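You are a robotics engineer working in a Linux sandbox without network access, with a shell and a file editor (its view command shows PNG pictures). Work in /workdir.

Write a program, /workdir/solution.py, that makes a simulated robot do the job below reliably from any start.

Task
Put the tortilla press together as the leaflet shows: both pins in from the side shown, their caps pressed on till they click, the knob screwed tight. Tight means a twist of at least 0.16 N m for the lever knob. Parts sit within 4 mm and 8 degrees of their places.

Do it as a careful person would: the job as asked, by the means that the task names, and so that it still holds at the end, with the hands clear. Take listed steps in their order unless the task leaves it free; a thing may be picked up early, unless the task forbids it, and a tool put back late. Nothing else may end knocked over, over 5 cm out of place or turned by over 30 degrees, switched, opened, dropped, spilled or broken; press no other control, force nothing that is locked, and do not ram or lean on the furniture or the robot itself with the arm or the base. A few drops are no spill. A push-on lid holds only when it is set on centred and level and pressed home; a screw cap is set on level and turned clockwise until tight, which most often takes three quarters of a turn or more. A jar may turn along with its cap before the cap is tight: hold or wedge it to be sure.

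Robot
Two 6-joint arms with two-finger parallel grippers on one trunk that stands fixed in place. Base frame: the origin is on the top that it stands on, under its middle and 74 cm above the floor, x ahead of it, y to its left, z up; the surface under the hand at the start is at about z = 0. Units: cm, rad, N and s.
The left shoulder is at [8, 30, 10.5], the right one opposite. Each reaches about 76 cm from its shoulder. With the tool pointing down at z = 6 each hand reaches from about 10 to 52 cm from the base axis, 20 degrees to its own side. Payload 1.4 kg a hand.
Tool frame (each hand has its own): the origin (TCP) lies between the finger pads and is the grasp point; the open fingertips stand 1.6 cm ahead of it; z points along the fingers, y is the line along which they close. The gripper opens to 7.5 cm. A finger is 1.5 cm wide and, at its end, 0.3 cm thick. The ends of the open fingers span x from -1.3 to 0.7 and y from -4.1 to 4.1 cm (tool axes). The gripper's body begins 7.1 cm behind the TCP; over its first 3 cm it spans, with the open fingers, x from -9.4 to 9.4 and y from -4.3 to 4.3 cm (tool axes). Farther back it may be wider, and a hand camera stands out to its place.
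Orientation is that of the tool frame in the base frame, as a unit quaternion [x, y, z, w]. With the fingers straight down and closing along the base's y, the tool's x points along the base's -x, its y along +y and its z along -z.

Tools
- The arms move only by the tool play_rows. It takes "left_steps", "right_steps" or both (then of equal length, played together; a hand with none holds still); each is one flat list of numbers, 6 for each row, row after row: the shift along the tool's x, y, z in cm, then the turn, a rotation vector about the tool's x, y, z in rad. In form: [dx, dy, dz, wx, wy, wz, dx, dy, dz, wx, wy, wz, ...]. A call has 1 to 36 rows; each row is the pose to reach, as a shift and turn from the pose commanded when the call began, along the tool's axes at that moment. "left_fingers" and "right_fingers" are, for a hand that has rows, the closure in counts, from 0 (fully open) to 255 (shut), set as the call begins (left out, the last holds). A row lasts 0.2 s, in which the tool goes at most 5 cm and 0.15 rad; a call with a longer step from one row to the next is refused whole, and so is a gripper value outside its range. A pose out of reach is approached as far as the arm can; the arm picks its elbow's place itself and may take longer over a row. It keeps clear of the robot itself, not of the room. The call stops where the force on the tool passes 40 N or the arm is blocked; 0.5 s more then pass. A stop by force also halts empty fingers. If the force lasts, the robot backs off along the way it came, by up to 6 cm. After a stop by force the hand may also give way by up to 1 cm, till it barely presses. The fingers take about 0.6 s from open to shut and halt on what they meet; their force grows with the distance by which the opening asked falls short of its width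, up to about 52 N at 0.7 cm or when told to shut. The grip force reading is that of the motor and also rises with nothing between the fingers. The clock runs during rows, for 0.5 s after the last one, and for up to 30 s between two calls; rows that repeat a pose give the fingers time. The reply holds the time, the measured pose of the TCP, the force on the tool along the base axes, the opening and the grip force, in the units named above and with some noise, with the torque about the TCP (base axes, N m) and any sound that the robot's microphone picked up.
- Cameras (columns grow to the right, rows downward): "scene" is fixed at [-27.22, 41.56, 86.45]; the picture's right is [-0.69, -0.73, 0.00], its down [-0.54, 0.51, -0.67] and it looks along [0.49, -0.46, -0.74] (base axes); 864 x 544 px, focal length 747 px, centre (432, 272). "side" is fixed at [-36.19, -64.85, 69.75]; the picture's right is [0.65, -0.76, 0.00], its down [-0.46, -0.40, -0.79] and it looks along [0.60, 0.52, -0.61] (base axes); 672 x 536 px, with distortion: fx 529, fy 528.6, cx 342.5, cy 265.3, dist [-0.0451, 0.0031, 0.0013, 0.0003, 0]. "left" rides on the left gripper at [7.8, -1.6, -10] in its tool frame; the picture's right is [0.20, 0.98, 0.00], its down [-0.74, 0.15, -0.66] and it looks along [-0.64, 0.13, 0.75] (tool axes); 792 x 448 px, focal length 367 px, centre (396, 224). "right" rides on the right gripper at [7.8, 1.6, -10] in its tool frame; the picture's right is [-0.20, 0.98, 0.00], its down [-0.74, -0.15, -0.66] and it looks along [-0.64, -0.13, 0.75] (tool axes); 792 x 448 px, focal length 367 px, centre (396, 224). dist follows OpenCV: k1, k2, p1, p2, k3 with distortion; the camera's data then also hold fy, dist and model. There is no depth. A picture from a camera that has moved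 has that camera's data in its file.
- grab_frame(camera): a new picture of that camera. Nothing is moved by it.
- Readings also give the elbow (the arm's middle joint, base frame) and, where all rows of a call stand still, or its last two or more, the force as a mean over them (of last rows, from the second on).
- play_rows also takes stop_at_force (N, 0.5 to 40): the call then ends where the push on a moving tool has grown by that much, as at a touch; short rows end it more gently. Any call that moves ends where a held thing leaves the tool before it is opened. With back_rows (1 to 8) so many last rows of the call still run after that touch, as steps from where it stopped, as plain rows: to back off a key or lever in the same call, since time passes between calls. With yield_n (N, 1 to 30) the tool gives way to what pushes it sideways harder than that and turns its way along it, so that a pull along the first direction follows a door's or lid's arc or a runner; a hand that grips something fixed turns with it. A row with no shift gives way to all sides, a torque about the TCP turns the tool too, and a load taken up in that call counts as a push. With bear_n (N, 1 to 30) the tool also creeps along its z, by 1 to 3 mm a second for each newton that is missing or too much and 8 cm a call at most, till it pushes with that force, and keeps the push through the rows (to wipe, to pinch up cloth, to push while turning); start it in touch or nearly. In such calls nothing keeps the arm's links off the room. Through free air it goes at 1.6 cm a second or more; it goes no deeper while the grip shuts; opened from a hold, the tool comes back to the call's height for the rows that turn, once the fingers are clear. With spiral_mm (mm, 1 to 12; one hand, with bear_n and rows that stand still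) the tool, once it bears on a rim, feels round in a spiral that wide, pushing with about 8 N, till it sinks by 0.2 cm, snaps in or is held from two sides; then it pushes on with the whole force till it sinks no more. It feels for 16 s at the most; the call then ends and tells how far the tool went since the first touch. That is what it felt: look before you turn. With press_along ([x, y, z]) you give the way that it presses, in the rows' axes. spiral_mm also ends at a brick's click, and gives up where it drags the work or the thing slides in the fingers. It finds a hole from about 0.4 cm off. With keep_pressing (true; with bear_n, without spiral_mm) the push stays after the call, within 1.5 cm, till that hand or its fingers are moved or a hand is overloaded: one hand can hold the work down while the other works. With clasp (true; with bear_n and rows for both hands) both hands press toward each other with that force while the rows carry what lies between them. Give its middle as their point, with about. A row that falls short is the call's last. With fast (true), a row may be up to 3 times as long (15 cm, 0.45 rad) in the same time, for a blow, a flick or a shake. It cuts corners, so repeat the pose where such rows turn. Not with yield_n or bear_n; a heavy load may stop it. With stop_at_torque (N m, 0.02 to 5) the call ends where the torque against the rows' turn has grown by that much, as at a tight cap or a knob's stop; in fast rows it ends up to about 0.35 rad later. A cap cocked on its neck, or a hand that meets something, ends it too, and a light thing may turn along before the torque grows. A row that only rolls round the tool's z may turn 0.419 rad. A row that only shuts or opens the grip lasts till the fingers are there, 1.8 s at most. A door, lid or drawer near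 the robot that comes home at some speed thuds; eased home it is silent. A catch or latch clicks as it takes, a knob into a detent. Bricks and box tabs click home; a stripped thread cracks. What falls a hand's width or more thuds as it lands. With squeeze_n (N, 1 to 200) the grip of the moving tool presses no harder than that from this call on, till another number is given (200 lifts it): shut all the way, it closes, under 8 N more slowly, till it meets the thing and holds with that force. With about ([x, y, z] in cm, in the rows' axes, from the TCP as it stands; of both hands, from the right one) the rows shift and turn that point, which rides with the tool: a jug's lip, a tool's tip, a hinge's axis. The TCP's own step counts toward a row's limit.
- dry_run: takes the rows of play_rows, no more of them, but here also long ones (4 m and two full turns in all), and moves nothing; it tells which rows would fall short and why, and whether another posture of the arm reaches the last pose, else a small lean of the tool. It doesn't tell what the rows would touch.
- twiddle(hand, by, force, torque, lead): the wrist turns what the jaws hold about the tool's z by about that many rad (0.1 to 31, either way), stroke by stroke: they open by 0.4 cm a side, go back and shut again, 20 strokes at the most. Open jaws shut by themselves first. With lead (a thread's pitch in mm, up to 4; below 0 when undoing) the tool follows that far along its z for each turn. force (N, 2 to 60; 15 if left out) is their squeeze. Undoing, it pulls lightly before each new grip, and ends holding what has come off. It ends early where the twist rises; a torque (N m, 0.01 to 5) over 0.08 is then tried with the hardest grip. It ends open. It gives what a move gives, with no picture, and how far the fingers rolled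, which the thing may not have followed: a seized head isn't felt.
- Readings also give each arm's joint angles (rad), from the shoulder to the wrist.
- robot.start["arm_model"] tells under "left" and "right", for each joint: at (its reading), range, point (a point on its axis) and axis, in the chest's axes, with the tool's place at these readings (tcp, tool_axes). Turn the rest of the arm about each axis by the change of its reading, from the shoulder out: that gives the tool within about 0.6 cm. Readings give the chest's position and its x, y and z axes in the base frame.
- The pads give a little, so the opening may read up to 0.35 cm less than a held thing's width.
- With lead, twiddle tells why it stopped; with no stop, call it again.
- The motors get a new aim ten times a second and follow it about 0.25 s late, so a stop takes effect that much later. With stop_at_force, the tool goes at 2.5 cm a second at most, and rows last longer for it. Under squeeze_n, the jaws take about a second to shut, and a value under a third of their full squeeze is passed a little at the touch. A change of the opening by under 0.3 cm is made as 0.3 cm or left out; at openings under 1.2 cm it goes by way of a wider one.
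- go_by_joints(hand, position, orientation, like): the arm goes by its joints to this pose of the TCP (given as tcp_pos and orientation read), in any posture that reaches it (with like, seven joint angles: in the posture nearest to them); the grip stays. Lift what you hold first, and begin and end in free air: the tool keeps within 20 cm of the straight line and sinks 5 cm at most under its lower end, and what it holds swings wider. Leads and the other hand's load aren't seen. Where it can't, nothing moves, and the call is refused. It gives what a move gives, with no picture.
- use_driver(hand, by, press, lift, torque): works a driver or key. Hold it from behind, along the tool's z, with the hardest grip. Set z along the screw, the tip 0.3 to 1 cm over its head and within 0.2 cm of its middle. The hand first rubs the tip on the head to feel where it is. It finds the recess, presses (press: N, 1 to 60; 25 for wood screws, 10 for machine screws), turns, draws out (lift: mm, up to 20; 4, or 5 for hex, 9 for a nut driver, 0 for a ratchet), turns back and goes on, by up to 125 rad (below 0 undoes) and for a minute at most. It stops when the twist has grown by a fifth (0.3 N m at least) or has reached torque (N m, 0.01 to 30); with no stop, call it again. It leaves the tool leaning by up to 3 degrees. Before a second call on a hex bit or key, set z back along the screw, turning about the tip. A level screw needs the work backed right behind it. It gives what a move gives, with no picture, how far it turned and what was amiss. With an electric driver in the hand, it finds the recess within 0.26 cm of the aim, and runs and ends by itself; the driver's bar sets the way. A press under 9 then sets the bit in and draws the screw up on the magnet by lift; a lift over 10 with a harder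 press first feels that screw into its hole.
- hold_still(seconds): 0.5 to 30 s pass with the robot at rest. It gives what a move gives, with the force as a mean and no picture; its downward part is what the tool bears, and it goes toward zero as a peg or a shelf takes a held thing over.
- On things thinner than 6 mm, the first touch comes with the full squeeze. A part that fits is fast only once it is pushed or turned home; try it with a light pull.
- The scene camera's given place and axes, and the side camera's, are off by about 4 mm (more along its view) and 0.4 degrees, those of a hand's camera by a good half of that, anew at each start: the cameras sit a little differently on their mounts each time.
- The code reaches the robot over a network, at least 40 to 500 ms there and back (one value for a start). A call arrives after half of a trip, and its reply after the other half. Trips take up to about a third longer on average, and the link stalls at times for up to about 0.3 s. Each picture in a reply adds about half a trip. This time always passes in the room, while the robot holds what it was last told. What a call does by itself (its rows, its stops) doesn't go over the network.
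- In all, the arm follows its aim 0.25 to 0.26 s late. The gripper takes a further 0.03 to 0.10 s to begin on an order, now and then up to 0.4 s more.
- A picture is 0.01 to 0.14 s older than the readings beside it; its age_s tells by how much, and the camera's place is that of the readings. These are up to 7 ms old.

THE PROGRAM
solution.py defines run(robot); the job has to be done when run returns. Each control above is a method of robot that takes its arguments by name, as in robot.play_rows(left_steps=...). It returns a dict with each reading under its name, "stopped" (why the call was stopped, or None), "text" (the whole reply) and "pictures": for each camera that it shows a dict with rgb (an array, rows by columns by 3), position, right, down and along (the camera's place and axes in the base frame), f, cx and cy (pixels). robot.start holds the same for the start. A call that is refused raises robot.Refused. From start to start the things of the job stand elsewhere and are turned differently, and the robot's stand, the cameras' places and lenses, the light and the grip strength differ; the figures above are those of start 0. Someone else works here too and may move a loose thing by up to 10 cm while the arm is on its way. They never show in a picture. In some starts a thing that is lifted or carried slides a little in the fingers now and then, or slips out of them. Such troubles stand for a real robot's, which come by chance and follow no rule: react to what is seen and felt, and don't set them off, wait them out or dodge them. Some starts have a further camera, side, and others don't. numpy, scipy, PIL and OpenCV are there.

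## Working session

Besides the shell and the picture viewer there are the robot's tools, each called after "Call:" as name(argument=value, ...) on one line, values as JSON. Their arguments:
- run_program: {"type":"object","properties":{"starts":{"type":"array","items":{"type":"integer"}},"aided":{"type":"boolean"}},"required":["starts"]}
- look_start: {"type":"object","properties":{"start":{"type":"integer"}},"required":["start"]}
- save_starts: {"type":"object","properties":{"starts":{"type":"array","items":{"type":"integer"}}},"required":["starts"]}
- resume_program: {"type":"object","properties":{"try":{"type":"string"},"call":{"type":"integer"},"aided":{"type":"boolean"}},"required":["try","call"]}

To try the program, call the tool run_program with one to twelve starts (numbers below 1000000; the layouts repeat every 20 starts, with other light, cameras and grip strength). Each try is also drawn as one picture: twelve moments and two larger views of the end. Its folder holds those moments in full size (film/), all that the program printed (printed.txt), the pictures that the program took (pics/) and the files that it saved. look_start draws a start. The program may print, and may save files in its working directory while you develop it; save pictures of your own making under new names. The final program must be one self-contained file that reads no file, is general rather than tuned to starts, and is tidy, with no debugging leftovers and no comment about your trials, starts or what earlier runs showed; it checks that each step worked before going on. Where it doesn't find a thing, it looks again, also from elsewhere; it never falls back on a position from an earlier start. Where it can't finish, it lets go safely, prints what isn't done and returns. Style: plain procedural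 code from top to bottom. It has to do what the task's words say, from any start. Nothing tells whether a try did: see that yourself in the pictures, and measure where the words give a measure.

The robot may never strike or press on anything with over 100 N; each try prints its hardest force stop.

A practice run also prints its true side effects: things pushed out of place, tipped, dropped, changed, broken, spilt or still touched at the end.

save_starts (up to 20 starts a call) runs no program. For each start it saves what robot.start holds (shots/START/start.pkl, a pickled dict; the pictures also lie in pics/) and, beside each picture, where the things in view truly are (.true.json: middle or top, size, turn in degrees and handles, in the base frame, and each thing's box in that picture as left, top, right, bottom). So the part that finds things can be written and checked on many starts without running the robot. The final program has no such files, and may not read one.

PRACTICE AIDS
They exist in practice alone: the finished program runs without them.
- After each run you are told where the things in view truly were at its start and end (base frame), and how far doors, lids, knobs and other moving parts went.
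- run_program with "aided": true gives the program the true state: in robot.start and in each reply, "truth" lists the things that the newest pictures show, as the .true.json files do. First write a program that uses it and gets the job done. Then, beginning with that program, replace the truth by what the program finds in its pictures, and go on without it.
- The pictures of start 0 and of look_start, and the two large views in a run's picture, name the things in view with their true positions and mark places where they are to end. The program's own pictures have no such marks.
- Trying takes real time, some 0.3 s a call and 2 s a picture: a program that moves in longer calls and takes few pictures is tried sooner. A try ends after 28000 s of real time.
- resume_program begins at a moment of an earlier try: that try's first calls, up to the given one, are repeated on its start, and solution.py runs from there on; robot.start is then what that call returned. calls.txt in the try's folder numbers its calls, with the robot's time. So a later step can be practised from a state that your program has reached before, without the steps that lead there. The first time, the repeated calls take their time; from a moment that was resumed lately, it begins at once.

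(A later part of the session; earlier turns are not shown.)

```bash
cd /workdir && ls runs/032_start512/pics | grep png | tr '\n' ' '; echo; cut -c1-170 runs/032_start512/calls.txt | sed -n 1,200p | awk 'NR>100' | head -120
```

```text
000_left.png 000_right.png 000_scene.png 000_side.png 001_scene.png 002_side.png 003_scene.png 004_side.png 007_right.png 009_right.png 012_right.png 016_left.png 018_left.png 019_scene.png 020_side.png 022_left.png 023_scene.png 024_side.png 026_right.png 027_scene.png 028_side.png 030_right.png 031_scene.png 034_left.png 036_left.png 052_left.png 056_left.png 059_left.png 078_left.png 081_left.png 088_left.png 092_left.png 097_right.png 099_right.png 105_right.png 108_right.png 123_left.png 126_left.png 141_left.png 144_left.png 147_left.png 156_left.png 159_left.png 161_left.png 166_left.png 167_scene.png 168_side.png 170_left.png 171_scene.png 172_side.png 174_left.png 176_left.png 178_left.png 181_left.png 183_left.png 186_left.png 188_left.png 190_left.png 193_left.png 195_left.png 197_left.png 199_left.png 202_left.png 204_left.png 206_left.png 209_left.png 213_left.png 215_left.png 224_left.png 227_left.png 229_left.png 237_left.png 240_left.png 242_left.png 249_left.png 253_left.png 255_left.png 262_left.png 266_left.png 268_left.png 275_left.png 278_left.png 280_left.png 288_left.png 
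101 203.6 s grab_frame
102 206.5 s play_rows
103 206.7 s grab_frame
104 209.1 s play_rows
105 211.8 s play_rows
106 214.6 s play_rows
107 216.1 s play_rows
108 217.6 s play_rows
109 222.4 s play_rows
110 224.1 s play_rows
111 226.1 s play_rows
112 227.6 s play_rows
113 229.2 s play_rows
114 230.7 s play_rows
115 234.7 s play_rows
116 234.9 s grab_frame
117 237.8 s play_rows
118 240.0 s play_rows
119 240.2 s grab_frame
120 242.8 s play_rows
121 243.1 s grab_frame
122 245.4 s play_rows
123 248.2 s play_rows
124 250.9 s play_rows
125 252.7 s play_rows
126 253.6 s play_rows
127 257.0 s play_rows
128 258.7 s play_rows
129 259.0 s grab_frame
130 261.5 s play_rows
131 264.3 s play_rows
132 264.5 s grab_frame
133 267.4 s play_rows
134 267.6 s grab_frame
135 269.4 s play_rows
136 271.6 s play_rows
137 273.2 s play_rows
138 273.4 s grab_frame
139 275.7 s grab_frame
140 276.1 s grab_frame
141 280.2 s play_rows
142 280.5 s grab_frame
143 282.8 s grab_frame
144 283.1 s grab_frame
145 288.1 s play_rows
146 288.4 s grab_frame
147 293.2 s play_rows
148 293.5 s grab_frame
149 297.6 s play_rows
150 297.8 s grab_frame
151 302.5 s play_rows
152 302.8 s grab_frame
153 307.0 s play_rows
154 307.3 s grab_frame
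155 313.6 s play_rows
156 313.8 s grab_frame
157 317.8 s play_rows
158 318.0 s grab_frame
159 323.5 s play_rows
160 323.7 s grab_frame
161 330.6 s play_rows
162 330.8 s grab_frame
163 335.9 s play_rows
164 336.1 s grab_frame
165 339.3 s play_rows
166 339.5 s grab_frame
167 344.6 s play_rows
168 344.9 s grab_frame
169 349.1 s play_rows
170 349.4 s grab_frame
171 353.8 s play_rows
172 354.0 s grab_frame
173 359.0 s play_rows
174 359.2 s grab_frame
175 361.9 s play_rows
176 367.0 s play_rows
177 367.3 s grab_frame
178 370.0 s play_rows
179 372.6 s play_rows
180 372.9 s grab_frame
181 375.7 s play_rows
182 376.0 s grab_frame
183 378.4 s play_rows
184 381.2 s play_rows
185 383.9 s play_rows
186 385.7 s play_rows
187 386.6 s play_rows
188 390.5 s play_rows
189 392.1 s play_rows
190 392.3 s grab_frame
191 395.0 s play_rows
192 398.2 s play_rows
193 398.4 s grab_frame
194 401.0 s play_rows
195 401.2 s grab_frame
196 403.7 s play_rows
197 404.9 s hold_still
198 406.4 s play_rows
199 407.4 s play_rows
200 411.1 s play_rows
```

View /workdir/runs/032_start512/film.png

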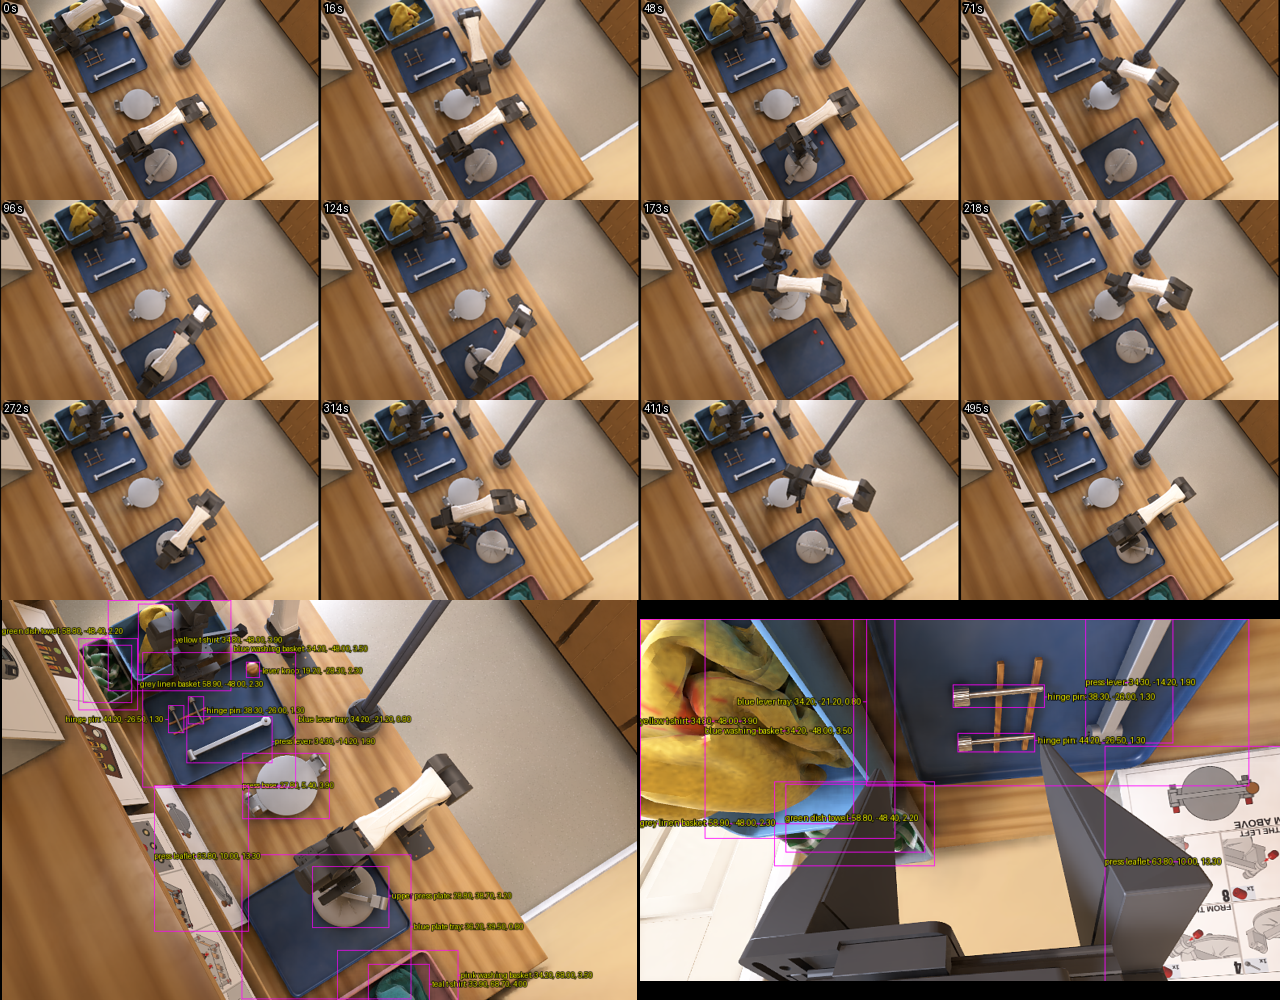

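```bash
cd /workdir && wc -l src/*; cat src/e_handling.py
```

```text
   268 src/a_geometry.py
   217 src/b_state.py
   410 src/c_vision.py
   376 src/d_motion.py
   462 src/e_handling.py
   543 src/f_steps.py
    61 src/z_run.py
  2337 total
# ---------------------------------------------------------------- searching

USER = dict(base='right', plate='left', lever='right', pin='right', cap='left', knob='right')
VIEW_DISTANCE = dict(base=26, plate=23, lever=24, pin=17, cap=17, knob=18)
HEAP = (0, 1.3, 2.8, 4.4, 6, 7.5)  # heights at which a fallen thing is looked for
TUMBLES = dict(lever=[shift(STUD / 2 + x) @ turn(z=a) @ turn(x=roll) @ shift(-STUD / 2)
                      for a in (0, 180) for roll in range(0, 360, 30) for x in np.arange(-3, 3.1, 0.6)],
               pin=[turn(y=a) for a in (20, -20)])


def overview():
    return [snap(camera) for camera in ('scene', 'side') if camera in S['cameras']]


def usual_area(what):
    """The middle and half size of the area where a kind of part is laid out."""
    if what == 'base':
        return np.mean([T[:2, 3] for T in S['trays'].values()], 0) - (3, 0), (18, 11)
    return S['trays'][USER[what]][:2, 3], TRAY_HALF


def new_fits(pic, name, centre, half, z=0.):
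    """Fits of a thing that lies z over the work area, but for those that only show another, known thing."""
    what, eye = kind(name), pic['pose'][:3, 3]
    twins = [apply(place(other), MIDDLE[what]) - eye for other in S['things'] if other != name and kind(other) == what]
    fits = [(score, shift(z=z) @ T) for score, T in search(dict(pic, pose=shift(z=-z) @ pic['pose']), what, centre, half)]
    apart = 1.3 if what == 'cap' else 3
    return [(score, T) for score, T in fits if room_distance(apply(T, MIDDLE[what]) + (0, 0, 3)) > 0
            and all(norm(np.cross(twin, unit(apply(T, MIDDLE[what]) - eye))) > apart for twin in twins)]


def guesses(name, last):
    """Poses to look for a thing at: where it was, what the fixed cameras show, then all over the table."""
    what = kind(name)
    centre, half = usual_area(what)
    weights = 1, 1, 1, 5, 5, 5 * (what in ('base', 'plate'))
    if last is not None:
        yield last
    for area in ((centre, half), ((28, usual_area('base')[0][1]), (26, 48))):
        tried = []
        fits = [fit for pic in overview() for fit in new_fits(pic, name, *area)]
        for score, T in sorted(fits, key=lambda fit: -fit[0]):
            if score > 0.33 and len(tried) < 3 and all(norm(diff(T, other) * weights) > 7 for other in tried):
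                tried.append(T)
                yield T
    spots = list(itertools.product((14, 28, 42), usual_area('base')[0][1] + np.arange(-2.5, 2.6) * 15))
    for x, y in sorted(spots, key=lambda spot: norm(spot - (centre if last is None else last[:2, 3])))[:12]:
        yield lying(what, x, y, 0)


def recognise(pic, name, guess):
    """Take the best fit of a lying thing round a guess, if there is a good one."""
    what, results, before = kind(name), [], (dict(S['things']), S['x'].copy(), S['P'].copy())
    doubts = (1.2, 1.2, 0.06), (0.3, 2 if what in ('pin', 'cap') else 0.3, 7)
    for k, T in enumerate([guess] + [T for _, T in new_fits(pic, name, apply(guess, MIDDLE[what]), (10, 10))[:3]]):
        believe(name, 'table', T, *doubts)
        results.append((match(pic, name, new=True)[0], k, T))
    score, _, T = max(results)
    believe(name, 'table', T, *doubts)
    found = score > GOOD_FIT[what] + 0.07
    if found:
        correct(*match(pic, name)[1])
    else:
        S['things'], S['x'], S['P'] = before
    trace('observe', pic, name, score * found, 'new')
    return found


def fit_in_all(pics, name, T):
    """Pull a pose onto the edges in several pictures, which may disagree a little. Gives the mean score and the pose."""
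    shape, poses = MODELS[kind(name)], {}
    for widths in ((8, 5), (4, 3), (2.2, 1.5)):
        cov, scores = spread(np.eye(3), 1.5, 15), []
        for k, pic in enumerate(pics):
            R, to_camera = np.kron(np.eye(2), pic['pose'][:3, :3]), inv(pic['pose'])
            fitted, score, H = refine(pic, shape, to_camera @ poses.get(k, T), to_camera @ T, R.T @ inv(cov) @ R,
                                      in_the_way(pic, name), widths)
            T = poses[k] = pic['pose'] @ fitted
            cov = R @ inv(H) @ R.T + spread(np.eye(3), 0.2, 0.6)
            scores.append(score)
    return np.mean(scores), T


def rough_score(pics, name, T):
    """How well a pose matches several pictures if its outline may slide by a few pixels in each."""
    total = 0
    for pic in pics:
        seen_as = inv(pic['pose']) @ T
        edges = edges_in_view(pic, MODELS[kind(name)], seen_as)[::2]
        if len(edges):
            total += slide_template(edge_maps(pic), *draw_edges(pic, edges, seen_as)[1:], 4).max()
    return total


def stud_evidence(pics, T):
    """How much the pictures speak for the lever's stud standing out where a pose has it; below 0 they speak against it."""
    total = 0
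    for pic in pics:
        prior, others = inv(pic['pose']) @ T, in_the_way(pic, 'lever')
        fitted = refine(pic, MODELS['lever'], prior, prior, inv(spread(np.eye(3), 0.25, 1)), others, (4, 2.2, 1.5))[0]
        others.append((MODELS['lever'], inv(fitted)))
        score = refine(pic, LEVER_STUD, fitted, fitted, 1e9 * np.eye(6), others, (2,))[1]
        if score:
            total += (score - 0.23) * len(edges_in_view(pic, LEVER_STUD, fitted, others))
    return total


def could_be_at(pics, name, T, overlap=0.45):
    """Whether a thing at a pose would stick neither in the table nor in another thing, and the lever would look grey."""
    points = apply(T, MODELS[kind(name)]['edges'][:, :3])
    bar = np.linspace((-2, 0, 0), (STUD + 2, 0, 0), 20)
    warmth = np.concatenate([colours_at(pic, inv(pic['pose']) @ T, bar)[:, 1] for pic in pics])
    if name == 'lever' and (np.abs(warmth - 0.1) < 0.38).sum() <= 0.4 * len(warmth):
        return False
    return min(points[:, 2].min(), things_distance(points, [name]).min()) > -overlap


def fit_fallen(pics, name, centre):
    """The best score and pose of a thing near a point: first fitted as if it lay flat at some height, then tumbled."""
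    fits = [fit_in_all(pics[k:] + pics[:k], name, T) for k, pic in enumerate(pics) for z in HEAP
            for _, T in new_fits(pic, name, centre, (5, 5), z)[:2]]
    lines = []
    for _, T in sorted(fits, key=lambda fit: -fit[0]):
        apart = all(norm(apply(inv(other) @ T, [(0, 0, 0), (STUD, 0, 0)])[:, 1:]) > 0.8 for other in lines)
        if len(lines) < 3 and apart and could_be_at(pics, name, T, 1.5):
            lines.append(T)
    tumbled = [T @ tumble for T in lines for tumble in TUMBLES.get(kind(name), ())]
    fits += [fit_in_all(pics, name, T) for T in sorted(tumbled, key=lambda T: -rough_score(pics, name, T))[:15]]
    score, T = max((fit for fit in fits if could_be_at(pics, name, fit[1])), key=lambda fit: fit[0], default=(0, None))
    if score and name == 'lever':
        T = max(T, T @ turn(x=180), key=lambda way_up: stud_evidence(pics, way_up))
    return score, T


def outskirts(name, T):
    """Points a little beyond the far ends of a thing at a pose."""
    middle = apply(T, MIDDLE[kind(name)])
    out = landmarks(name, T) - middle
    return middle + 1.15 * out[norm(out, axis=1) > 0.7 * norm(out, axis=1).max()]


def recognise_fallen(pic, name, guess):
    """Fit a thing that may lie askew, or on top of something, in pictures from three sides."""
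    hand, what = pic['camera'], kind(name)
    fits = [fit for z in HEAP for fit in new_fits(pic, name, apply(guess, MIDDLE[what]), (10, 10), z)
            if could_be_at([pic], name, fit[1], 9)]
    score, guess = max(fits, key=lambda fit: fit[0], default=(0, None))
    if score < 0.3:
        return False
    sides = (0.7, 0.5 * SIDE[hand], 1), (-0.5, SIDE[hand], 0.8)
    further = [view(hand, {name: outskirts(name, guess)}, side, VIEW_DISTANCE[what], 7.5) for side in sides]
    pics = [pic, *filter(None, further)]
    trace('keep', name, pics, guess)
    score, T = fit_fallen(pics, name, apply(guess, MIDDLE[what]))
    trace('note', 'fell', score, *([T[:3, 3], T[2, :3], heading(T)] if score else []))
    found = score > GOOD_FIT[what] + (0.11 if what == 'lever' else 0.03)
    if found:
        believe(name, 'table', T, 0.2, 1.5)
        observe(pics[-1], name)
    return found


def cap_reversed(pic, name):
    """Whether a cap's dark bore is at the other end than believed; None if a hand's picture shows neither end well."""
    T = inv(mount(pic['camera'])) @ relative(name, pic['camera'])
    facing, ring = unit(inv(T)[:3, 3])[0], spokes(np.array([1., 0, 0]), 16)
    face = (np.sign(facing) * CAP_HALF, 0, 0)
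    middle, rim = [colours_at(pic, T, np.vstack([r * ring for r in radii]) + face)[:, 0]
                   for radii in ((0.08, 0.2), (0.5, 0.6))]
    if abs(facing) < 0.4 or len(middle) + len(rim) <= 56:
        return None
    trace('note', 'ends', facing, np.median(rim) - np.percentile(middle, 25))
    return (np.median(rim) - np.percentile(middle, 25) > 0.2) != (facing > 0)


def tell_ends(hand, name):
    """Look at an end of a lying cap, and learn which way round it lies."""
    for end in (-1, 1):
        pic = view(hand, {name: landmarks(name)}, place(name)[:3, :3] @ (end, 0, 0.9), VIEW_DISTANCE['cap'], 7.5)
        verdict = cap_reversed(pic, name) if pic and observe(pic, name) else None
        if verdict:
            believe(name, 'table', level(place(name)) @ turn(z=180), (0.3, 0.3, 0.06), (0.3, 2, 4))
        if verdict is not None:
            return True
    return False


def find(hand, name):
    """Look for a lying thing until a hand's camera shows it."""
    what = kind(name)
    last = level(place(name)) if name in S['things'] else S['lost'].get(name)
    for guess in guesses(name, last):
        marks = np.vstack([landmarks(name, guess), apply(guess, MIDDLE[what]) + 4 * spokes(np.array([0, 0, 1.]), 8)])
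        pic = view(hand, {name: marks}, (-0.3, 0.35 * SIDE[hand] * (what == 'base'), 1), VIEW_DISTANCE[what], 7.5)
        found = pic and (recognise_fallen if name in S['lost'] else recognise)(pic, name, guess)
        if found and (what != 'cap' or tell_ends(hand, name)):
            return
    raise RuntimeError(f'the {what} was not found')


def find_neighbour(hand, name):
    """Look for the second pin or cap, lest a thing be laid on it or gripped along with it."""
    neighbour = {'pin 1': 'pin 2', 'lever': 'pin 2', 'cap 1': 'cap 2'}.get(name)
    if neighbour and neighbour not in S['things']:
        attempt('look round', find, hand, neighbour)


def look_at_base(hand, side):
    pic = 'base' in S['things'] and view(hand, {'base': landmarks('base')}, side, VIEW_DISTANCE['base'], 7.5)
    return bool(pic) and observe(pic, 'base')


def survey():
    """Find the trays and the large parts, and learn the arms' errors by looking at them from several sides."""
    if not find_trays(overview()):
        play({hand: rows(hand, [S[hand]['q'] + (0, -0.5, 0, -0.2, 0, 0)]) for hand in HANDS})
        if not find_trays(overview()):
            raise RuntimeError('the trays were not found')
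    find('right', 'base')
    for hand, side in (('right', (0.6, -0.5, 1)), ('right', (-0.6, -1, 1)),
                       ('left', (-0.3, 0.35, 1)), ('left', (0.6, 0.6, 1))):
        park(OTHER[hand])
        if not look_at_base(hand, side):
            find(hand, 'base')
    for name in ('plate', 'lever', 'knob'):
        find(USER[name], name)
    pic = snap('scene')
    for name in ('base', 'plate', 'lever'):
        score, update = match(pic, name)
        trace('observe', pic, name, score, False)
        if score:
            correct(*update)
    find_trays(S['album'])


# ---------------------------------------------------------------- picking up and putting down

def gripping(point, yaw=0., roll=0., lean=0., pad=0.):
    """The tool's pose with a spot on its pads at a point: pointing down, then leant forward, rolled and yawed."""
    return shift(*point) @ turn(z=yaw) @ turn(x=roll) @ DOWN @ turn(y=-lean) @ shift(z=-pad)


ROLLS = (0, -12, 12, -24, 24)
GRIPS = dict(
    base=[gripping((x, 0, z - 0.2), yaw, 0, lean, 0.3)
          for lean in (10, 30, -10) for x, z in (LOW, TALL) for yaw in (0, 180)],
    plate=[gripping((-0.7, 0, 2.45), yaw, 0, lean, 0.7) for yaw in (0, 180) for lean in (0, 15)],
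    lever=[gripping((-11.3, 0, 0), yaw, 0, lean, 0.95) for yaw in (0, 180) for lean in (0, 15)],
    pin=[gripping((-0.1, 0, 0), yaw, 0, lean, 0.95) for yaw in (0, -7, -14, 180) for lean in (15, 7, 0, -7)],
    cap=[gripping((-0.15, 0, 0), yaw, 0, lean, 1) for lean in (25, 15, 5, -5) for yaw in (0, 10)]
    + [gripping((-0.15, 0, 0), 180, 0, lean, 1) for lean in (15, 0)],
    knob=[gripping((0, 0, 2.45), yaw, 0, lean, 0.4)
          for lean in (10, 0, -10) for yaw in sorted(range(-150, 181, 30), key=abs)])
SPARE_GRIPS = dict(  # good for moving a thing, though not for fitting it
    plate=[gripping((-0.7, 0, 2.45), yaw, 0, lean, 0.7) for lean in (30, -15) for yaw in (0, 180)],
    lever=[gripping((x, y, 0), yaw, 0, lean, pad) for pad in (0.95, 1.5) for y in (0, 0.7, -0.7)
           for x in (-11.3, -13.5, -9, -16, -6.5) for lean in (5, 30, -15) for yaw in (0, 180)])


def wide(what):
    """The opening with which a part is approached."""
    return min(7.5, WIDTH[what] + 2.6)


def resting(name):
    """A lying thing's pose as it is gripped: a long thing's without a roll, the knob's with no heading."""
    T = place(name)
    if name == 'knob':
        return frame(T[:3, 3])
    return T if name in ('base', 'plate') else level(T) @ turn(y=-np.degrees(np.arcsin(T[2, 0])))


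def toppled(name):
    """The angle by which the lever has rolled over; 0 if it is upright."""
    roll = np.degrees(np.arctan2(*place(name)[2, 1:3]))
    return roll if name == 'lever' and abs(roll) > 6 else 0


def usable_grips(hand, name, goals, margin):
    """The grips with which a thing can be taken through all poses of one of the goals."""
    what = kind(name)
    grips = GRIPS[what][:4] if what == 'cap' else GRIPS[what]  # only a leaning hand leaves the other one room to press
    return [G for G in grips
            if any(all(can_be_at(hand, T @ G, WIDTH[what], THINGS, margin) for T in goal) for goal in goals)]


def first_grip(hand, name, grips, T, margin=0.1, room=None):
    """The first of the grips in which a thing can be lifted from a pose, leaving out those that were blocked before."""
    room = room or (1 if name == 'lever' else 0.7)
    untried = (G for G in grips if all(norm(diff(T @ G, other) * [1, 1, 1, 3, 3, 3]) > 1.2 for other in S['blocked']))
    return next((G for G in untried if can_be_at(hand, T @ G, wide(kind(name)), [name], margin, room)
                 and solve_arm(hand, shift(z=5) @ T @ G)[1] > 0.02), None)


def tight_grips(hand, name):
    """Grips for a thing that lies against something: moved sideways, so that one finger comes down close along it."""
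    what = kind(name)
    for G in GRIPS[what]:
        probes = apply(resting(name) @ G, [(0, s * (WIDTH[what] / 2 + 0.7), 1) for s in (1, -1)])
        room = np.minimum(rim_distance(probes), things_distance(probes, [name]))
        G = G @ shift(y=np.sign(room[0] - room[1]) * (1.4 if what in ('pin', 'cap') else 0.95))
        if can_be_at(hand, resting(name) @ G, wide(what), [name], 0.03, -0.3):
            yield G


def ways_to_take(name):
    """Hands, each with grips in which it can lift a thing from where it lies, the better ways first."""
    user, usual, spare = USER[kind(name)], GRIPS[kind(name)], SPARE_GRIPS.get(name, [])
    for hand, grips, room in ((user, usual, None), (user, spare, None), (OTHER[user], usual, None),
                              (OTHER[user], spare, None), (user, spare, 0.6)):
        yield hand, [G for G in grips if first_grip(hand, name, [G], resting(name), room=room) is not None]
    yield user, list(tight_grips(user, name))


def free_spots(name):
    """Poses in which a thing could lie clear of the rims and other things, the nearest first; the lever goes to its tray."""
    what, centres = kind(name), [apply(place(name), MIDDLE[kind(name)])[:2]]
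    if what == 'lever':
        centres.insert(0, usual_area(what)[0] + (0, TRAY_HALF[1] / 2))
    points, steps = MODELS[what]['edges'][::6, :3], sorted(itertools.product(np.arange(-16, 17, 2), repeat=2), key=norm)
    for centre, step in itertools.product(centres, steps):
        for a in sorted(range(-180, 180, 15), key=lambda a: abs(wrap(a - dict(pin=90, cap=-90).get(what, 0)))):
            T = lying(what, *centre + step, a)
            spread_out = apply(T, points)
            if rim_distance(spread_out).min() > 1.2 and room_distance(spread_out + (0, 0, 3)).min() > 1.5 \
                    and things_distance(spread_out, [name]).min() > (3 if what == 'lever' else 2):
                yield T


def grasp(hand, name, G):
    """Shut the fingers on a thing, looking at it on the way down."""
    what = kind(name)
    tolerance, above = 0.13 if what in ('pin', 'cap') else 0.3, shift(z=5) @ resting(name) @ G
    travel(hand, above, wide(what))
    for height in (2.2, 0):
        if not observe(snap(hand), name):
            glide(hand, above)
            if name not in S['lost']:
                find(hand, name)
            raise RuntimeError(f'the {what} was not where it had been seen')
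        goal = shift(z=height) @ resting(name) @ G
        if not glide(hand, goal, stop_at_force=12) or not height and not settle(hand, goal, tolerance):
            if name == 'lever':
                S['blocked'].append(resting(name) @ G)
            glide(hand, shift(z=5 - height) @ goal)
            raise RuntimeError(f'the fingers met something at the {what}')
    set_fingers(hand, WIDTH[what] + 0.5)
    set_fingers(hand, 0, squeeze_n=200)
    trace('grasp', hand, name, diff(inv(G), relative(name, hand)))
    if not -0.5 < gap(hand) - WIDTH[what] < (1.1 if toppled(name) else 0.3):
        set_fingers(hand, wide(what))
        glide(hand, shift(z=5) @ tool_pose(hand))
        if name == 'lever':
            S['blocked'].append(resting(name) @ G)
        if name != 'base':
            S['lost'][name] = place(name)
        raise RuntimeError(f'the grip on the {what} failed')
    S['lost'].pop(name, None)
    S['blocked'].clear()
    squared = inv(G) @ turn(z=wrap(2 * heading(G)) / 2) @ turn(x=toppled(name))
    tilt = 2.5 if what != 'pin' else 6 if name in S['taken'] else 1.5  # a pin lies level only on its rest
    believe(name, hand, shift(y=-squared[1, 3]) @ squared, (0.2, 0.03, 0.2), (0.5, tilt, 0.5))
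    S['taken'].add(name)


def let_go(hand, on='table', spare=2.):
    """Stop pushing, open the fingers and lift them off the thing, which then counts as lying on another."""
    name = held_by(hand)
    relax(hand)
    T = relative(name, on)
    if on == 'table':
        T = lying(kind(name), *apply(T, MIDDLE[kind(name)])[:2], heading(T))
    believe(name, on, T, *(((0.7, 0.7, 0.05), (0.3, 0.3, 4)) if on == 'table' else (0.2, 1.5)))
    set_fingers(hand, min(7.5, WIDTH[kind(name)] + spare))
    S[hand]['ahead'], closing = [], tool_pose(hand)[:3, 1]
    glide(hand, shift(*4 * unit((0, 0, 1) - closing[2] * closing)) @ tool_pose(hand))


def holding(name, pose):
    """The tool's pose that puts the thing it holds at a pose."""
    return pose @ inv(relative(name, parent(name)))


def set_down(hand, pose):
    name = held_by(hand)
    travel(hand, holding(name, shift(z=3) @ pose))
    settle(hand, holding(name, shift(z=1) @ pose), 0.3)
    glide(hand, holding(name, shift(z=-0.4) @ pose), 0.5)
    let_go(hand)


def lay_down(hand):
    """Put what a hand holds on a free spot on its own side."""
    name = held_by(hand)
    if name:
        park(hand)
        for T in free_spots(name):
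            if all(can_be_at(hand, holding(name, shift(z=z) @ T), gap(hand) + 2, [name]) for z in (0, 4)):
                return set_down(hand, T)
        raise RuntimeError(f'there is no free spot for the {kind(name)}')


def better_spot(name, useful):
    """A hand and grip that can take a thing where it lies, and a pose to let it go in, where a useful grip can be had."""
    user, tip = USER[kind(name)], np.clip(toppled(name), -45, 45)
    tipping = shift(z=abs(tip) / 30) @ turn(x=-tip)
    for hand, possible in ways_to_take(name):
        for T in free_spots(name) if possible else ():
            if first_grip(user, name, useful, T, 0.25) is not None:
                G = first_grip(hand, name, possible, T @ tipping, room=0.4 if tip else 0.7)
                if G is not None:
                    return hand, G, T @ tipping @ turn(x=toppled(name))
    lose(name, 'cannot be gripped where it lies')


def check_hold(hand, name):
    """See how a thing sits in the fingers; a cap that is the wrong way round is laid down. False if it isn't seen."""
    pic = snap(hand)
    seen = observe(pic, name)
    if seen and kind(name) == 'cap' and cap_reversed(pic, name):
        believe(name, hand, relative(name, hand) @ turn(z=180), 0.1, 1)
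        lay_down(hand)
    return seen


def pick_up(name, goals):
    """Lift a thing in a grip that suits one of the goals; where none can be had, lay it down better first."""
    hand = USER[kind(name)]
    if parent(name) == hand:
        doubt(name, (0.2, 0, 0.2), (0, 3, 0))
        if check_hold(hand, name) and held_by(hand) \
                and any(all(solve_arm(hand, holding(name, T))[1] > 0.03 for T in goal) for goal in goals):
            return
    if parent(name) in HANDS:
        lay_down(parent(name))
    useful = usable_grips(hand, name, goals, 0.1) or usable_grips(hand, name, goals, 0.03)
    if not useful:
        raise RuntimeError(f'the place for the {kind(name)} is out of reach')
    for _ in range(7):
        park(OTHER[hand])
        if name not in S['things'] or name in S['lost']:
            find(hand, name)
        if name in S['lost'] or toppled(name) or first_grip(hand, name, useful, resting(name)) is None:
            find_neighbour(hand, name)
        taker, G, spot, roll = hand, first_grip(hand, name, useful, resting(name)), None, toppled(name)
        if G is None or roll:
            taker, G, spot = better_spot(name, useful)
            trace('note', 'relocate', taker, G[0, 3], roll, apply(spot, MIDDLE[kind(name)]), heading(spot))
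            park(OTHER[taker])
        grasp(taker, name, G)
        glide(taker, shift(z=4.5) @ tool_pose(taker), 1)
        if spot is None:
            check_hold(hand, name)
        else:
            set_down(taker, spot)
        if held_by(hand):
            return
        if roll:
            S['lost'][name] = place(name)
    raise RuntimeError(f'the {kind(name)} could not be turned to a good grip')
```

```bash
cd /workdir && export OMP_NUM_THREADS=1; P=runs/032_start512/pics; python3 dev/sheet.py 3 600 $P/078_left.png $P/081_left.png $P/088_left.png $P/092_left.png $P/097_right.png $P/099_right.png $P/105_right.png $P/108_right.png $P/123_left.png; sed -n 1,200p src/f_steps.py
```

```text
# ---------------------------------------------------------------- the base

WORK_X = 28.
WORK_PLAY = np.array([2.4, 3, 3.5, 8])  # of the base: along x, from the robot's middle, from the trays' middle, in heading


def base_way(sense):
    """Poses through which the base slides, turning one way or the other, to where both hands can work on it."""
    T, middle = place('base'), usual_area('base')[0][1]
    free = (S['trays']['left'][1, 3] - S['trays']['right'][1, 3]) / 2 - TRAY_HALF[1] - 2
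    start, way = np.array([T[0, 3], T[1, 3], sense * (sense * heading(T) % 360)]), []
    for t in np.linspace(0, 1, 25):
        x, y, a = start + (np.array([WORK_X, 0, 0]) - start) * [min(1, 2 * t), t, t]
        spare = np.clip(free - max(8.25, 12 * abs(np.sin(np.radians(a))) + 2.6 * abs(np.cos(np.radians(a)))), 0, 5)
        way.append(shift(x, y + min(1, 4 * t) * (np.clip(y, middle - spare, middle + spare) - y)) @ turn(z=a))
    return way


def can_rise_from(hand, T, height, ignore):
    return all(can_be_at(hand, shift(z=z) @ T, 7.5, ignore) for z in (0, height))


def set_out_base(slack=1.):
    """Slide the base by a hinge to between the hands, until the tall hinge is the far one, as in the leaflet."""
    for _ in range(4):
        x, y, _ = place('base')[:3, 3]
        misses = np.abs([x - WORK_X, y, y - usual_area('base')[0][1], heading(place('base'))])
        if (misses < slack * WORK_PLAY + (0, 5, 3, 0)).all():
            return
        for hand in HANDS:
            lay_down(hand)
        plans = []
        for sense, hand, (k, G) in itertools.product((1, -1), HANDS, enumerate(GRIPS['base'])):
            way, turning = base_way(sense), sense * heading(place('base')) % 360
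            if turning < 220 and can_rise_from(hand, way[0] @ G, 5, ('base', 'plate', 'lever')):
                way = list(itertools.takewhile(lambda T: can_rise_from(hand, T @ G, 4, THINGS), way))
                plans.append(((25 - len(way)) * 10 + turning / 10 + k, sense, hand, k, way))
        if not plans or len(min(plans)[4]) < 4:
            raise RuntimeError('the base is out of reach')
        _, _, hand, k, way = min(plans)
        G = GRIPS['base'][k]
        park(OTHER[hand])
        grasp(hand, 'base', G)
        stations = [solve_arm(hand, T @ G)[0] for T in way[1:]]
        if play({hand: rows(hand, stations + stations[-1:], 1)}):
            lag = diff(tool_pose(hand), way[-1] @ G) * (1, 1, 0, 0, 0, 1)
            beyond, margin = solve_arm(hand, moved(way[-1] @ G, 0.8 * lag))
            if margin > 0 and norm(beyond - stations[-1]) < 0.4:
                play({hand: rows(hand, [beyond, beyond], 1)})
        let_go(hand, spare=3)
        if not look_at_base(hand, (-0.2, 0.4 * SIDE[hand], 1)):
            find(hand, 'base')
    raise RuntimeError('the base did not come to its place')


# ---------------------------------------------------------------- the plate and the lever

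SEAT = dict(plate=shift(-0.01, 0, 2.3), lever=shift(TALL[0], 0, TALL[1]) @ turn(y=-0.5))
CLEAR = dict(plate=6.5, lever=4.5)  # how high over its seat a part is brought in
KNUCKLE = dict(plate=(-10.2, 0, 1.05), lever=(0, 0, 0))
HINGE = {'plate': LOW, 'pin 1': LOW, 'cap 1': LOW, 'lever': TALL, 'pin 2': TALL, 'cap 2': TALL}


def on_axis(name, y=0.):
    """A point on the axis of a part's hinge, in the base's axes."""
    return np.array([HINGE[name][0], y, HINGE[name][1]])


def knuckle_miss(name):
    return apply(relative(name, 'base'), KNUCKLE[name]) - on_axis(name)


def watch(hand, names, near=None, side=None, distance=15):
    """Observe things with a hand's camera; given a spot and a side in the base's axes, go and look from there."""
    if near is None:
        pic = snap(hand)
    else:
        spot = apply(place('base'), near)
        marks = {name: landmarks(name, None, spot, 8 if kind(name) == 'pin' else 4.5) for name in names}
        pic = view(hand, marks, place('base')[:3, :3] @ side, distance)
    return bool(pic) and all([observe(pic, name) for name in names])


def inspect(hand, names, near, sides, views=2):
    """Watch things from one side after the other, till enough views have shown them all."""
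    good, k = 0, ARM_SLOT[OTHER[hand]] + PLAY
    S['P'][k, k] += 2 * ARM_SIGMA[PLAY] ** 2  # these views are to count more than the other hand's own
    for side in sides:
        good += watch(hand, names, near, side)
        if good == views:
            break
    if not good:
        raise RuntimeError(f'the {kind(names[-1])} and the base were not seen together')


def check_base(hand, T):
    """See from above a pose beside the base that the base is still there."""
    travel(hand, chain(hand, raised(hand, solve_arm(hand, T)[0], 10.5))[0])
    if not watch(hand, ['base']) and not look_at_base(OTHER[hand], (0, -0.6 * SIDE[hand], 1)):
        raise RuntimeError('the base had moved')


def lower_knuckle(hand, name):
    """Lower a held part till its knuckle lies between the lugs and against the wall behind them."""
    helper, outward = OTHER[hand], np.sign(HINGE[name][0])

    def aim(x, y, z):
        return holding(name, place('base') @ shift(x * outward, y, z) @ SEAT[name])

    approach(hand, [aim(-0.4, 0, CLEAR[name]), aim(0, 0, 0)])
    watch(hand, [name])
    inspect(helper, ['base', name], on_axis(name) + (0, 0, 3), [(0.3 * outward, SIDE[helper], 1), (0, 0, 1)], 1)
    settle(hand, aim(-0.4, 0, 3), 0.2)
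    inspect(helper, ['base', name], on_axis(name) + (0, 0, 1.5), [(outward, 0, 0.9), (0, 0.5 * SIDE[helper], 1)], 1)
    drift = 0
    for y in (0, 0, 0.12, -0.12, 0.24, -0.24):
        y -= drift
        settle(hand, aim(-0.4, y, 2.6), 0.08)
        creep(hand, *[joints_at(hand, aim(-0.4, y, z)) for z in (2.3, 1.9, 1.3)])
        drift = np.clip(knuckle_miss(name)[1] - y, -0.15, 0.15)
        trace('note', 'knuckle', y, knuckle_miss(name))
        watch(hand, [name])
        watch(helper, ['base', name])
        trace('note', 'knuckle', y, knuckle_miss(name))
        if knuckle_miss(name)[2] < 1.6:
            break
    else:
        raise RuntimeError(f'the {name} did not go between the lugs')
    creep(hand, *[joints_at(hand, aim(x, y, z)) for x, z in ((-0.3, 0.15), (0.6, 0.05), (0.6, -0.3))])
    doubt('base', (0.1, 0.1, 0), (0, 0, 0.5))


def knuckle_seated(name):
    """Whether a part that was let go lies on its seat. If it isn't seen there, it is looked for close by."""
    helper, outward = OTHER[USER[name]], np.sign(HINGE[name][0])
    for doubts in (((0.25, 0.2, 0.1), (0.4, 0.5, 1.2)), (0.8, 4)):
        believe(name, 'base', SEAT[name], *doubts)
        if any(watch(helper, ['base', name], on_axis(name), (x, 0.7 * SIDE[helper], 1)) for x in (0.2 * outward, -0.5)):
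            trace('note', 'seated', knuckle_miss(name))
            return knuckle_miss(name)[0] * outward > -0.2 and knuckle_miss(name)[2] < 0.5
    lose(name, 'is not on the base')


def fit_hinged(name):
    if parent(name) == 'base' and knuckle_seated(name):
        return
    pick_up(name, [[place('base') @ shift(z=z) @ SEAT[name] for z in (0, CLEAR[name])]])
    lower_knuckle(USER[name], name)
    let_go(USER[name], 'base')
    if not knuckle_seated(name):
        raise RuntimeError(f'the {name} is not in line with its hinge')


# ---------------------------------------------------------------- the pins

PIN_HOME = PIN_TIP - HEAD  # how far a pin's tip is past the first lug's face when its head touches that
FEELING = np.array([(0, 0)] + [(r * np.cos(a), r * np.sin(a)) for r, n in ((1, 6), (2, 10))
                               for a in np.arange(n) * 2 * np.pi / n + np.pi / 2])


def pin_seat(name, depth=PIN_HOME, off=(0, 0)):
    """A pin's pose on the base with its tip so deep in the hinge."""
    return shift(*on_axis(name, depth - LUG_OUT - PIN_TIP) + (off[0], 0, off[1])) @ turn(z=90)


def pin_tip(name):
    """Where a pin's tip is from the mouth of its bore, in the base's axes."""
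    return apply(relative(name, 'base'), (PIN_TIP, 0, 0)) - on_axis(name, -LUG_OUT)


def rolled(seats):
    return [[place('base') @ T @ turn(x=roll) for T in seats] for roll in ROLLS]


def best_roll(name, seats):
    """The turn of a held round part about its axis that leaves the arm's joints most room at some seats."""
    room = [min(0.45, *(solve_arm(parent(name), holding(name, T))[1] for T in poses)) for poses in rolled(seats)]
    return turn(x=ROLLS[np.argmax(np.array(room) - np.abs(ROLLS) / 200)])


def ease_grip(name):
    """Let a pin that binds line itself up in its bore, and grip it anew. Gives how far it is off the axis."""
    relax('right')
    set_fingers('right', WIDTH['pin'] + 0.6)
    set_fingers('right', 0)
    head = relative(name, 'base')
    straightened = frame(head[:3, 3], rotm(np.cross(head[:3, 0], (0, 1, 0)) * (1, 0, 0)) @ head[:3, :3])
    believe(name, 'right', inv(tool_pose('right')) @ place('base') @ straightened, (0.1, 0.03, 0.1), (0.5, 1, 0.5))
    return pin_tip(name)[::2]


def fit_pin(name):
    """Line a pin up with its bore, feel for the mouth, and slide the pin as far in as the fingers allow."""
    seats = [pin_seat(name, -2), pin_seat(name, 5.5)]
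    if parent(name) == 'base':
        return
    pick_up(name, rolled(seats))
    roll = best_roll(name, seats)

    def aim(depth, off=(0, 0)):
```

View /workdir/tmp/s.png

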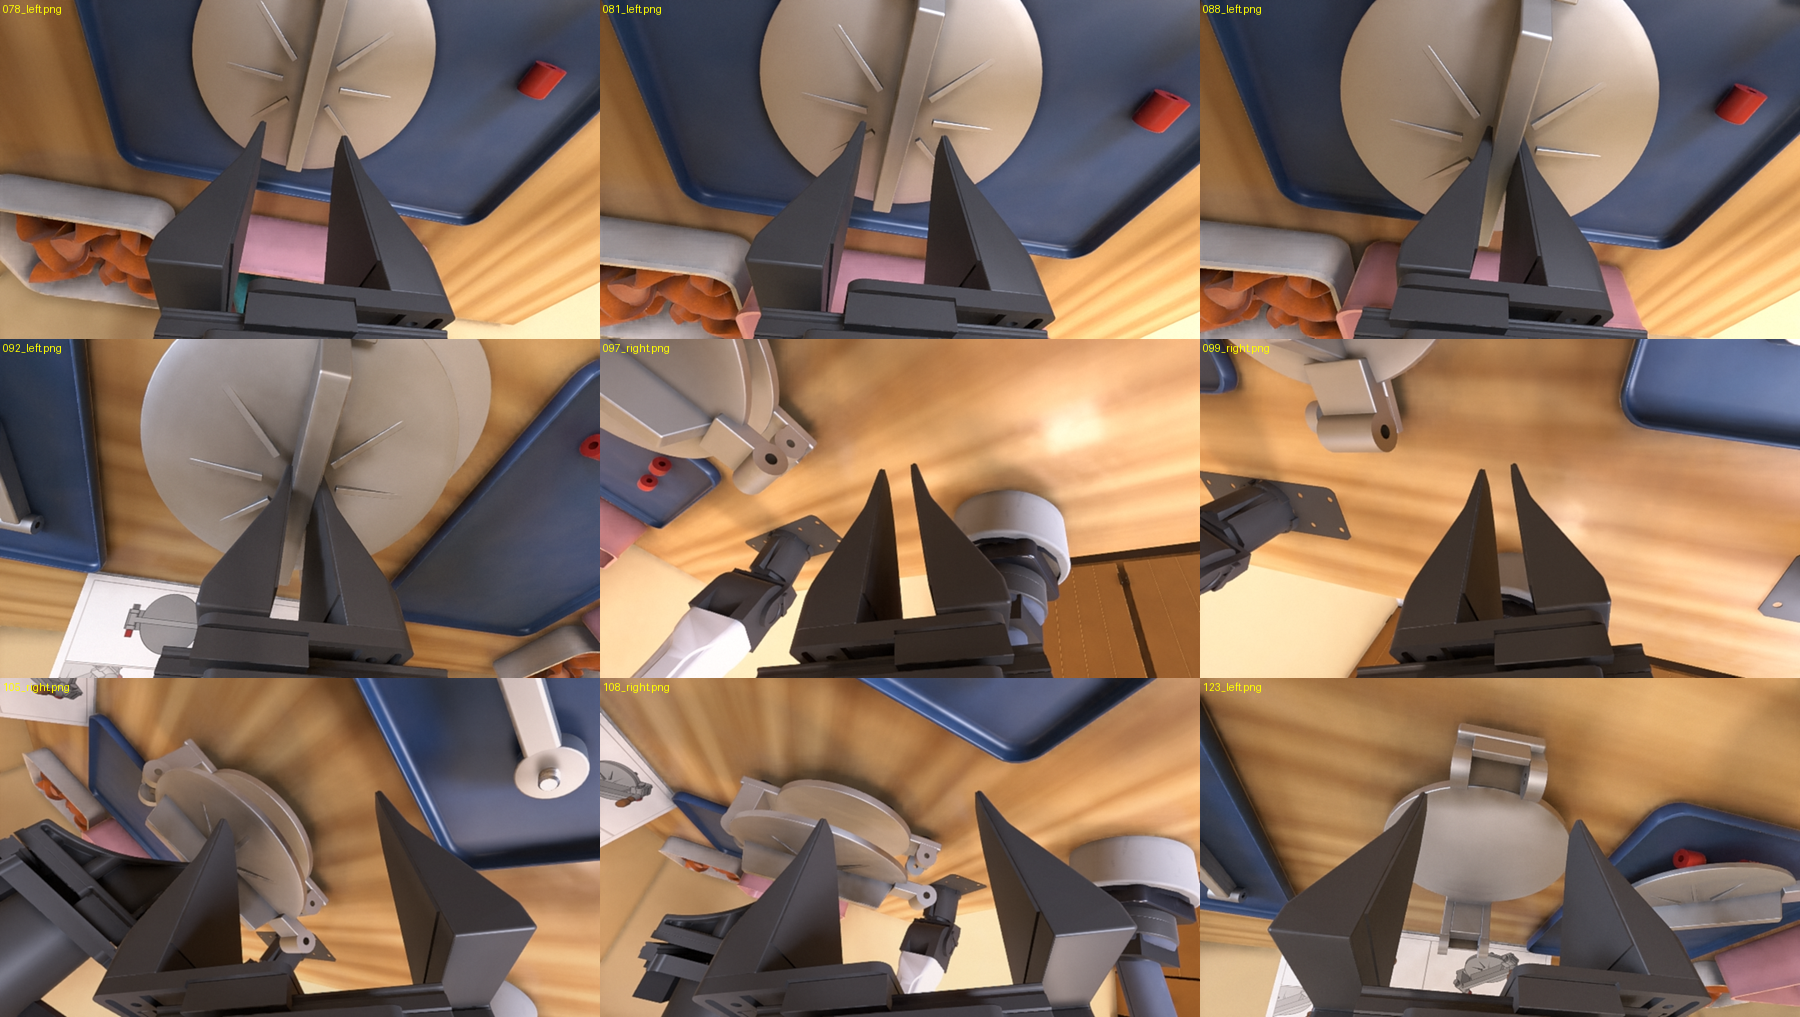

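```bash
cd /workdir && export OMP_NUM_THREADS=1; cat src/z_run.py; sed -n '/^def view/,$p' src/d_motion.py; cat build.py; python3 build.py dev "stop='fit the first pin'"; cat solution.py
```

```text
# ---------------------------------------------------------------- the job

STEPS = [('find the base', survey),
         ('set the base out', set_out_base),
         ('fit the plate', fit_hinged, 'plate'),
         ('fit the first pin', fit_pin, 'pin 1'),
         ('fit the first cap', fit_cap, 'cap 1'),
         ('fit the lever', fit_hinged, 'lever'),
         ('fit the second pin', fit_pin, 'pin 2'),
         ('fit the second cap', fit_cap, 'cap 2'),
         ('fit the knob', fit_knob),
         ('straighten the lever', straighten_lever)]


def draw_back():
    """Stop pushing, let go of the press and draw back from it."""
    relax(*HANDS)
    for hand in HANDS:
        if held_by(hand) == 'base':
            let_go(hand)
        if S[hand]['ahead'] and not held_by(hand) and gap(hand) > 0.5:
            set_fingers(hand, min(7.5, gap(hand) + 2))
        withdraw(hand)


def regroup(slack):
    """After trouble: draw back, see where the base is, and set it right if it is too far off."""
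    draw_back()
    if 'plate' in (*S['things'], *S['lost']):
        hand = 'right' if held_by('left') else 'left'
        if not held_by(OTHER[hand]):
            park(OTHER[hand])
        seen = look_at_base(hand, (0, 0.6 * SIDE[hand], 1))
        if 'lever' in S['lost']:  # it may lie on the base and hide it
            return
        if not seen:
            find(hand, 'base')
        set_out_base(slack)


def work_through(steps):
    """Do the steps in their order, each in up to nine attempts, and end with the hands empty and clear."""
    for k, step in enumerate(steps):
        trace('stage', step[0])
        for slack in (1.25, 1.25, 1.25, 0.6, 0.6, 1.25, 1.25, 0.6, 9):
            if attempt(*step):
                break
            attempt('draw back', regroup, slack)
        else:
            print('Not done:', ', '.join(words for words, *_ in steps[k:]))
            break
    else:
        print('The press is put together.')
    for hand in HANDS:
        attempt('let go', lay_down, hand)
        attempt('take the hands clear', park, hand)


def run(robot):
    begin(robot)
    work_through(STEPS)
def view_costs(hand, joints, marks, side, distance, opening):
    """How badly each posture serves to see marks ({thing: points}) from a side and a distance, and the room it lacks."""
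    points, owners = np.vstack(list(marks.values())), np.repeat(list(marks), [len(p) for p in marks.values()])
    tools, camera = chain(hand, joints)[0], mount(hand)
    eyes, local = (tools @ camera)[:, :3, 3], apply(inv(tools), points)
    seen = apply(inv(camera), local)
    angles = np.arctan2(seen[..., :2], seen[..., 2:])
    outside = np.maximum(np.abs(angles) - (0.72, 0.45), 0).sum(2)
    lost = hidden(model(*map(hull, finger_pieces(opening))), camera[:3, 3], local.reshape(-1, 3))
    starts, ends = np.repeat(eyes, len(points), 0), np.tile(points, (len(eyes), 1))
    for name in S['things']:
        back = inv(place(name))
        lost |= hidden(MODELS[kind(name)], apply(back, starts), apply(back, ends)) & np.tile(owners != name, len(eyes))
    for *centre, r in body_balls(OTHER[hand], true_joints(OTHER[hand]), gap(OTHER[hand]))[HAND_BALLS]:
        along = np.clip(((centre - starts) * (ends - starts)).sum(1) / ((ends - starts) ** 2).sum(1), 0, 1)
        lost |= norm(starts + along[:, None] * (ends - starts) - centre, axis=1) < 0.9 * r
    lost = lost.reshape(outside.shape) | (outside > 0) | (angles[..., 1] > 0.3)
    sights = eyes - points.mean(0)
    ranges = norm(sights, axis=1) / distance
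    lack = np.maximum(np.maximum(3.3 - clearance(hand, joints, opening), (9 if opening > 7 else 6) - tools[:, 2, 3]), 0)
    cost = 2 * np.maximum(ranges, ranges ** -3) + (np.arccos(0.9999 * unit(sights) @ unit(side)) / 0.6) ** 2
    cost += 5 * (lost + outside).mean(1) + 0.7 * angles[..., 0].mean(1) ** 2 + lack
    return cost + 1.5 * (1 + tools[:, 2, 2]) ** 2 + 0.15 * norm(joints - true_joints(hand), axis=1), lack


def viewpoint(hand, marks, *wishes):
    """True joint angles for a good view, bred from random postures; None if none has room."""
    rng, errors = S['rng'], joint_errors(hand, S[hand]['q'], S['x'])
    low = np.maximum(S[hand]['range'][:, 0] + errors + 0.12, (-1, -9, 0.85, -9, 0.7, -9))
    high = np.minimum(S[hand]['range'][:, 1] + errors - 0.12, (1.45, 9, 9, 9, 2.4, 9))
    out = np.vstack(list(marks.values())).mean(0) - S[hand]['point'][0]
    facing = np.arctan2(out[1], out[0]) * S[hand]['axis'][0][2]
    best = rng.normal((facing, 0.1, 1.8, 1, 1.57, 0), (0.4, 0.4, 0.4, 0.3, 0.3, 1.3), (500, 6))
    for step in (0, 0.2, 0.14, 0.08, 0.04):
        joints = np.repeat(best, 500 // len(best), 0)
        joints = np.clip(joints + rng.normal(0, step, (500, 6)) * (0.6, 0.7, 0.7, 1, 1, 2), low, high)
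        cost, lack = view_costs(hand, joints, marks, *wishes)
        best = joints[np.argsort(cost)[:25]]
    k = np.argmin(cost + 99 * (lack > 0.3))
    return joints[k] if lack[k] <= 0.3 else None


def view(hand, marks, side, distance, opening=1.3):
    """Take a picture of marks with an empty hand's camera."""
    for _ in range(3):
        goal = viewpoint(hand, marks, side, distance, opening)
        if goal is not None and go_to(hand, goal, opening):
            pic = snap(hand)
            if gap(hand) > 7.45:
                observe_fingers(pic)
            return pic
    return None


"""python3 build.py [final] : joins src/*.py into dev/main.py; 'final' writes the clean solution.py, else the dev wrapper"""
import glob, sys, re, ast
src = ''.join(open(f).read() for f in sorted(glob.glob('/workdir/src/*.py'))).rstrip()+'\n'
open('/workdir/dev/main.py','w').write(src + '\n\ndef trace(*a):\n    pass\n')
if 'final' in sys.argv:
    lines = src.split('\n'); drop = set()
    for n in ast.walk(ast.parse(src)):
        if isinstance(n, ast.Expr) and isinstance(n.value, ast.Call) and getattr(n.value.func, 'id', '') == 'trace': drop |= set(range(n.lineno-1, n.end_lineno))
    out = '\n'.join(l for i, l in enumerate(lines) if i not in drop); ast.parse(out)
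    open('/workdir/solution.py','w').write(out)
elif 'dev' in sys.argv:
    open('/workdir/solution.py','w').write("import sys; sys.path.insert(0, '/workdir/dev')\nimport wrapper\ndef run(robot): wrapper.run(robot, %s)\n" % ', '.join(sys.argv[2:]))
import sys; sys.path.insert(0, '/workdir/dev')
import wrapper
def run(robot): wrapper.run(robot, stop='fit the first pin')
```

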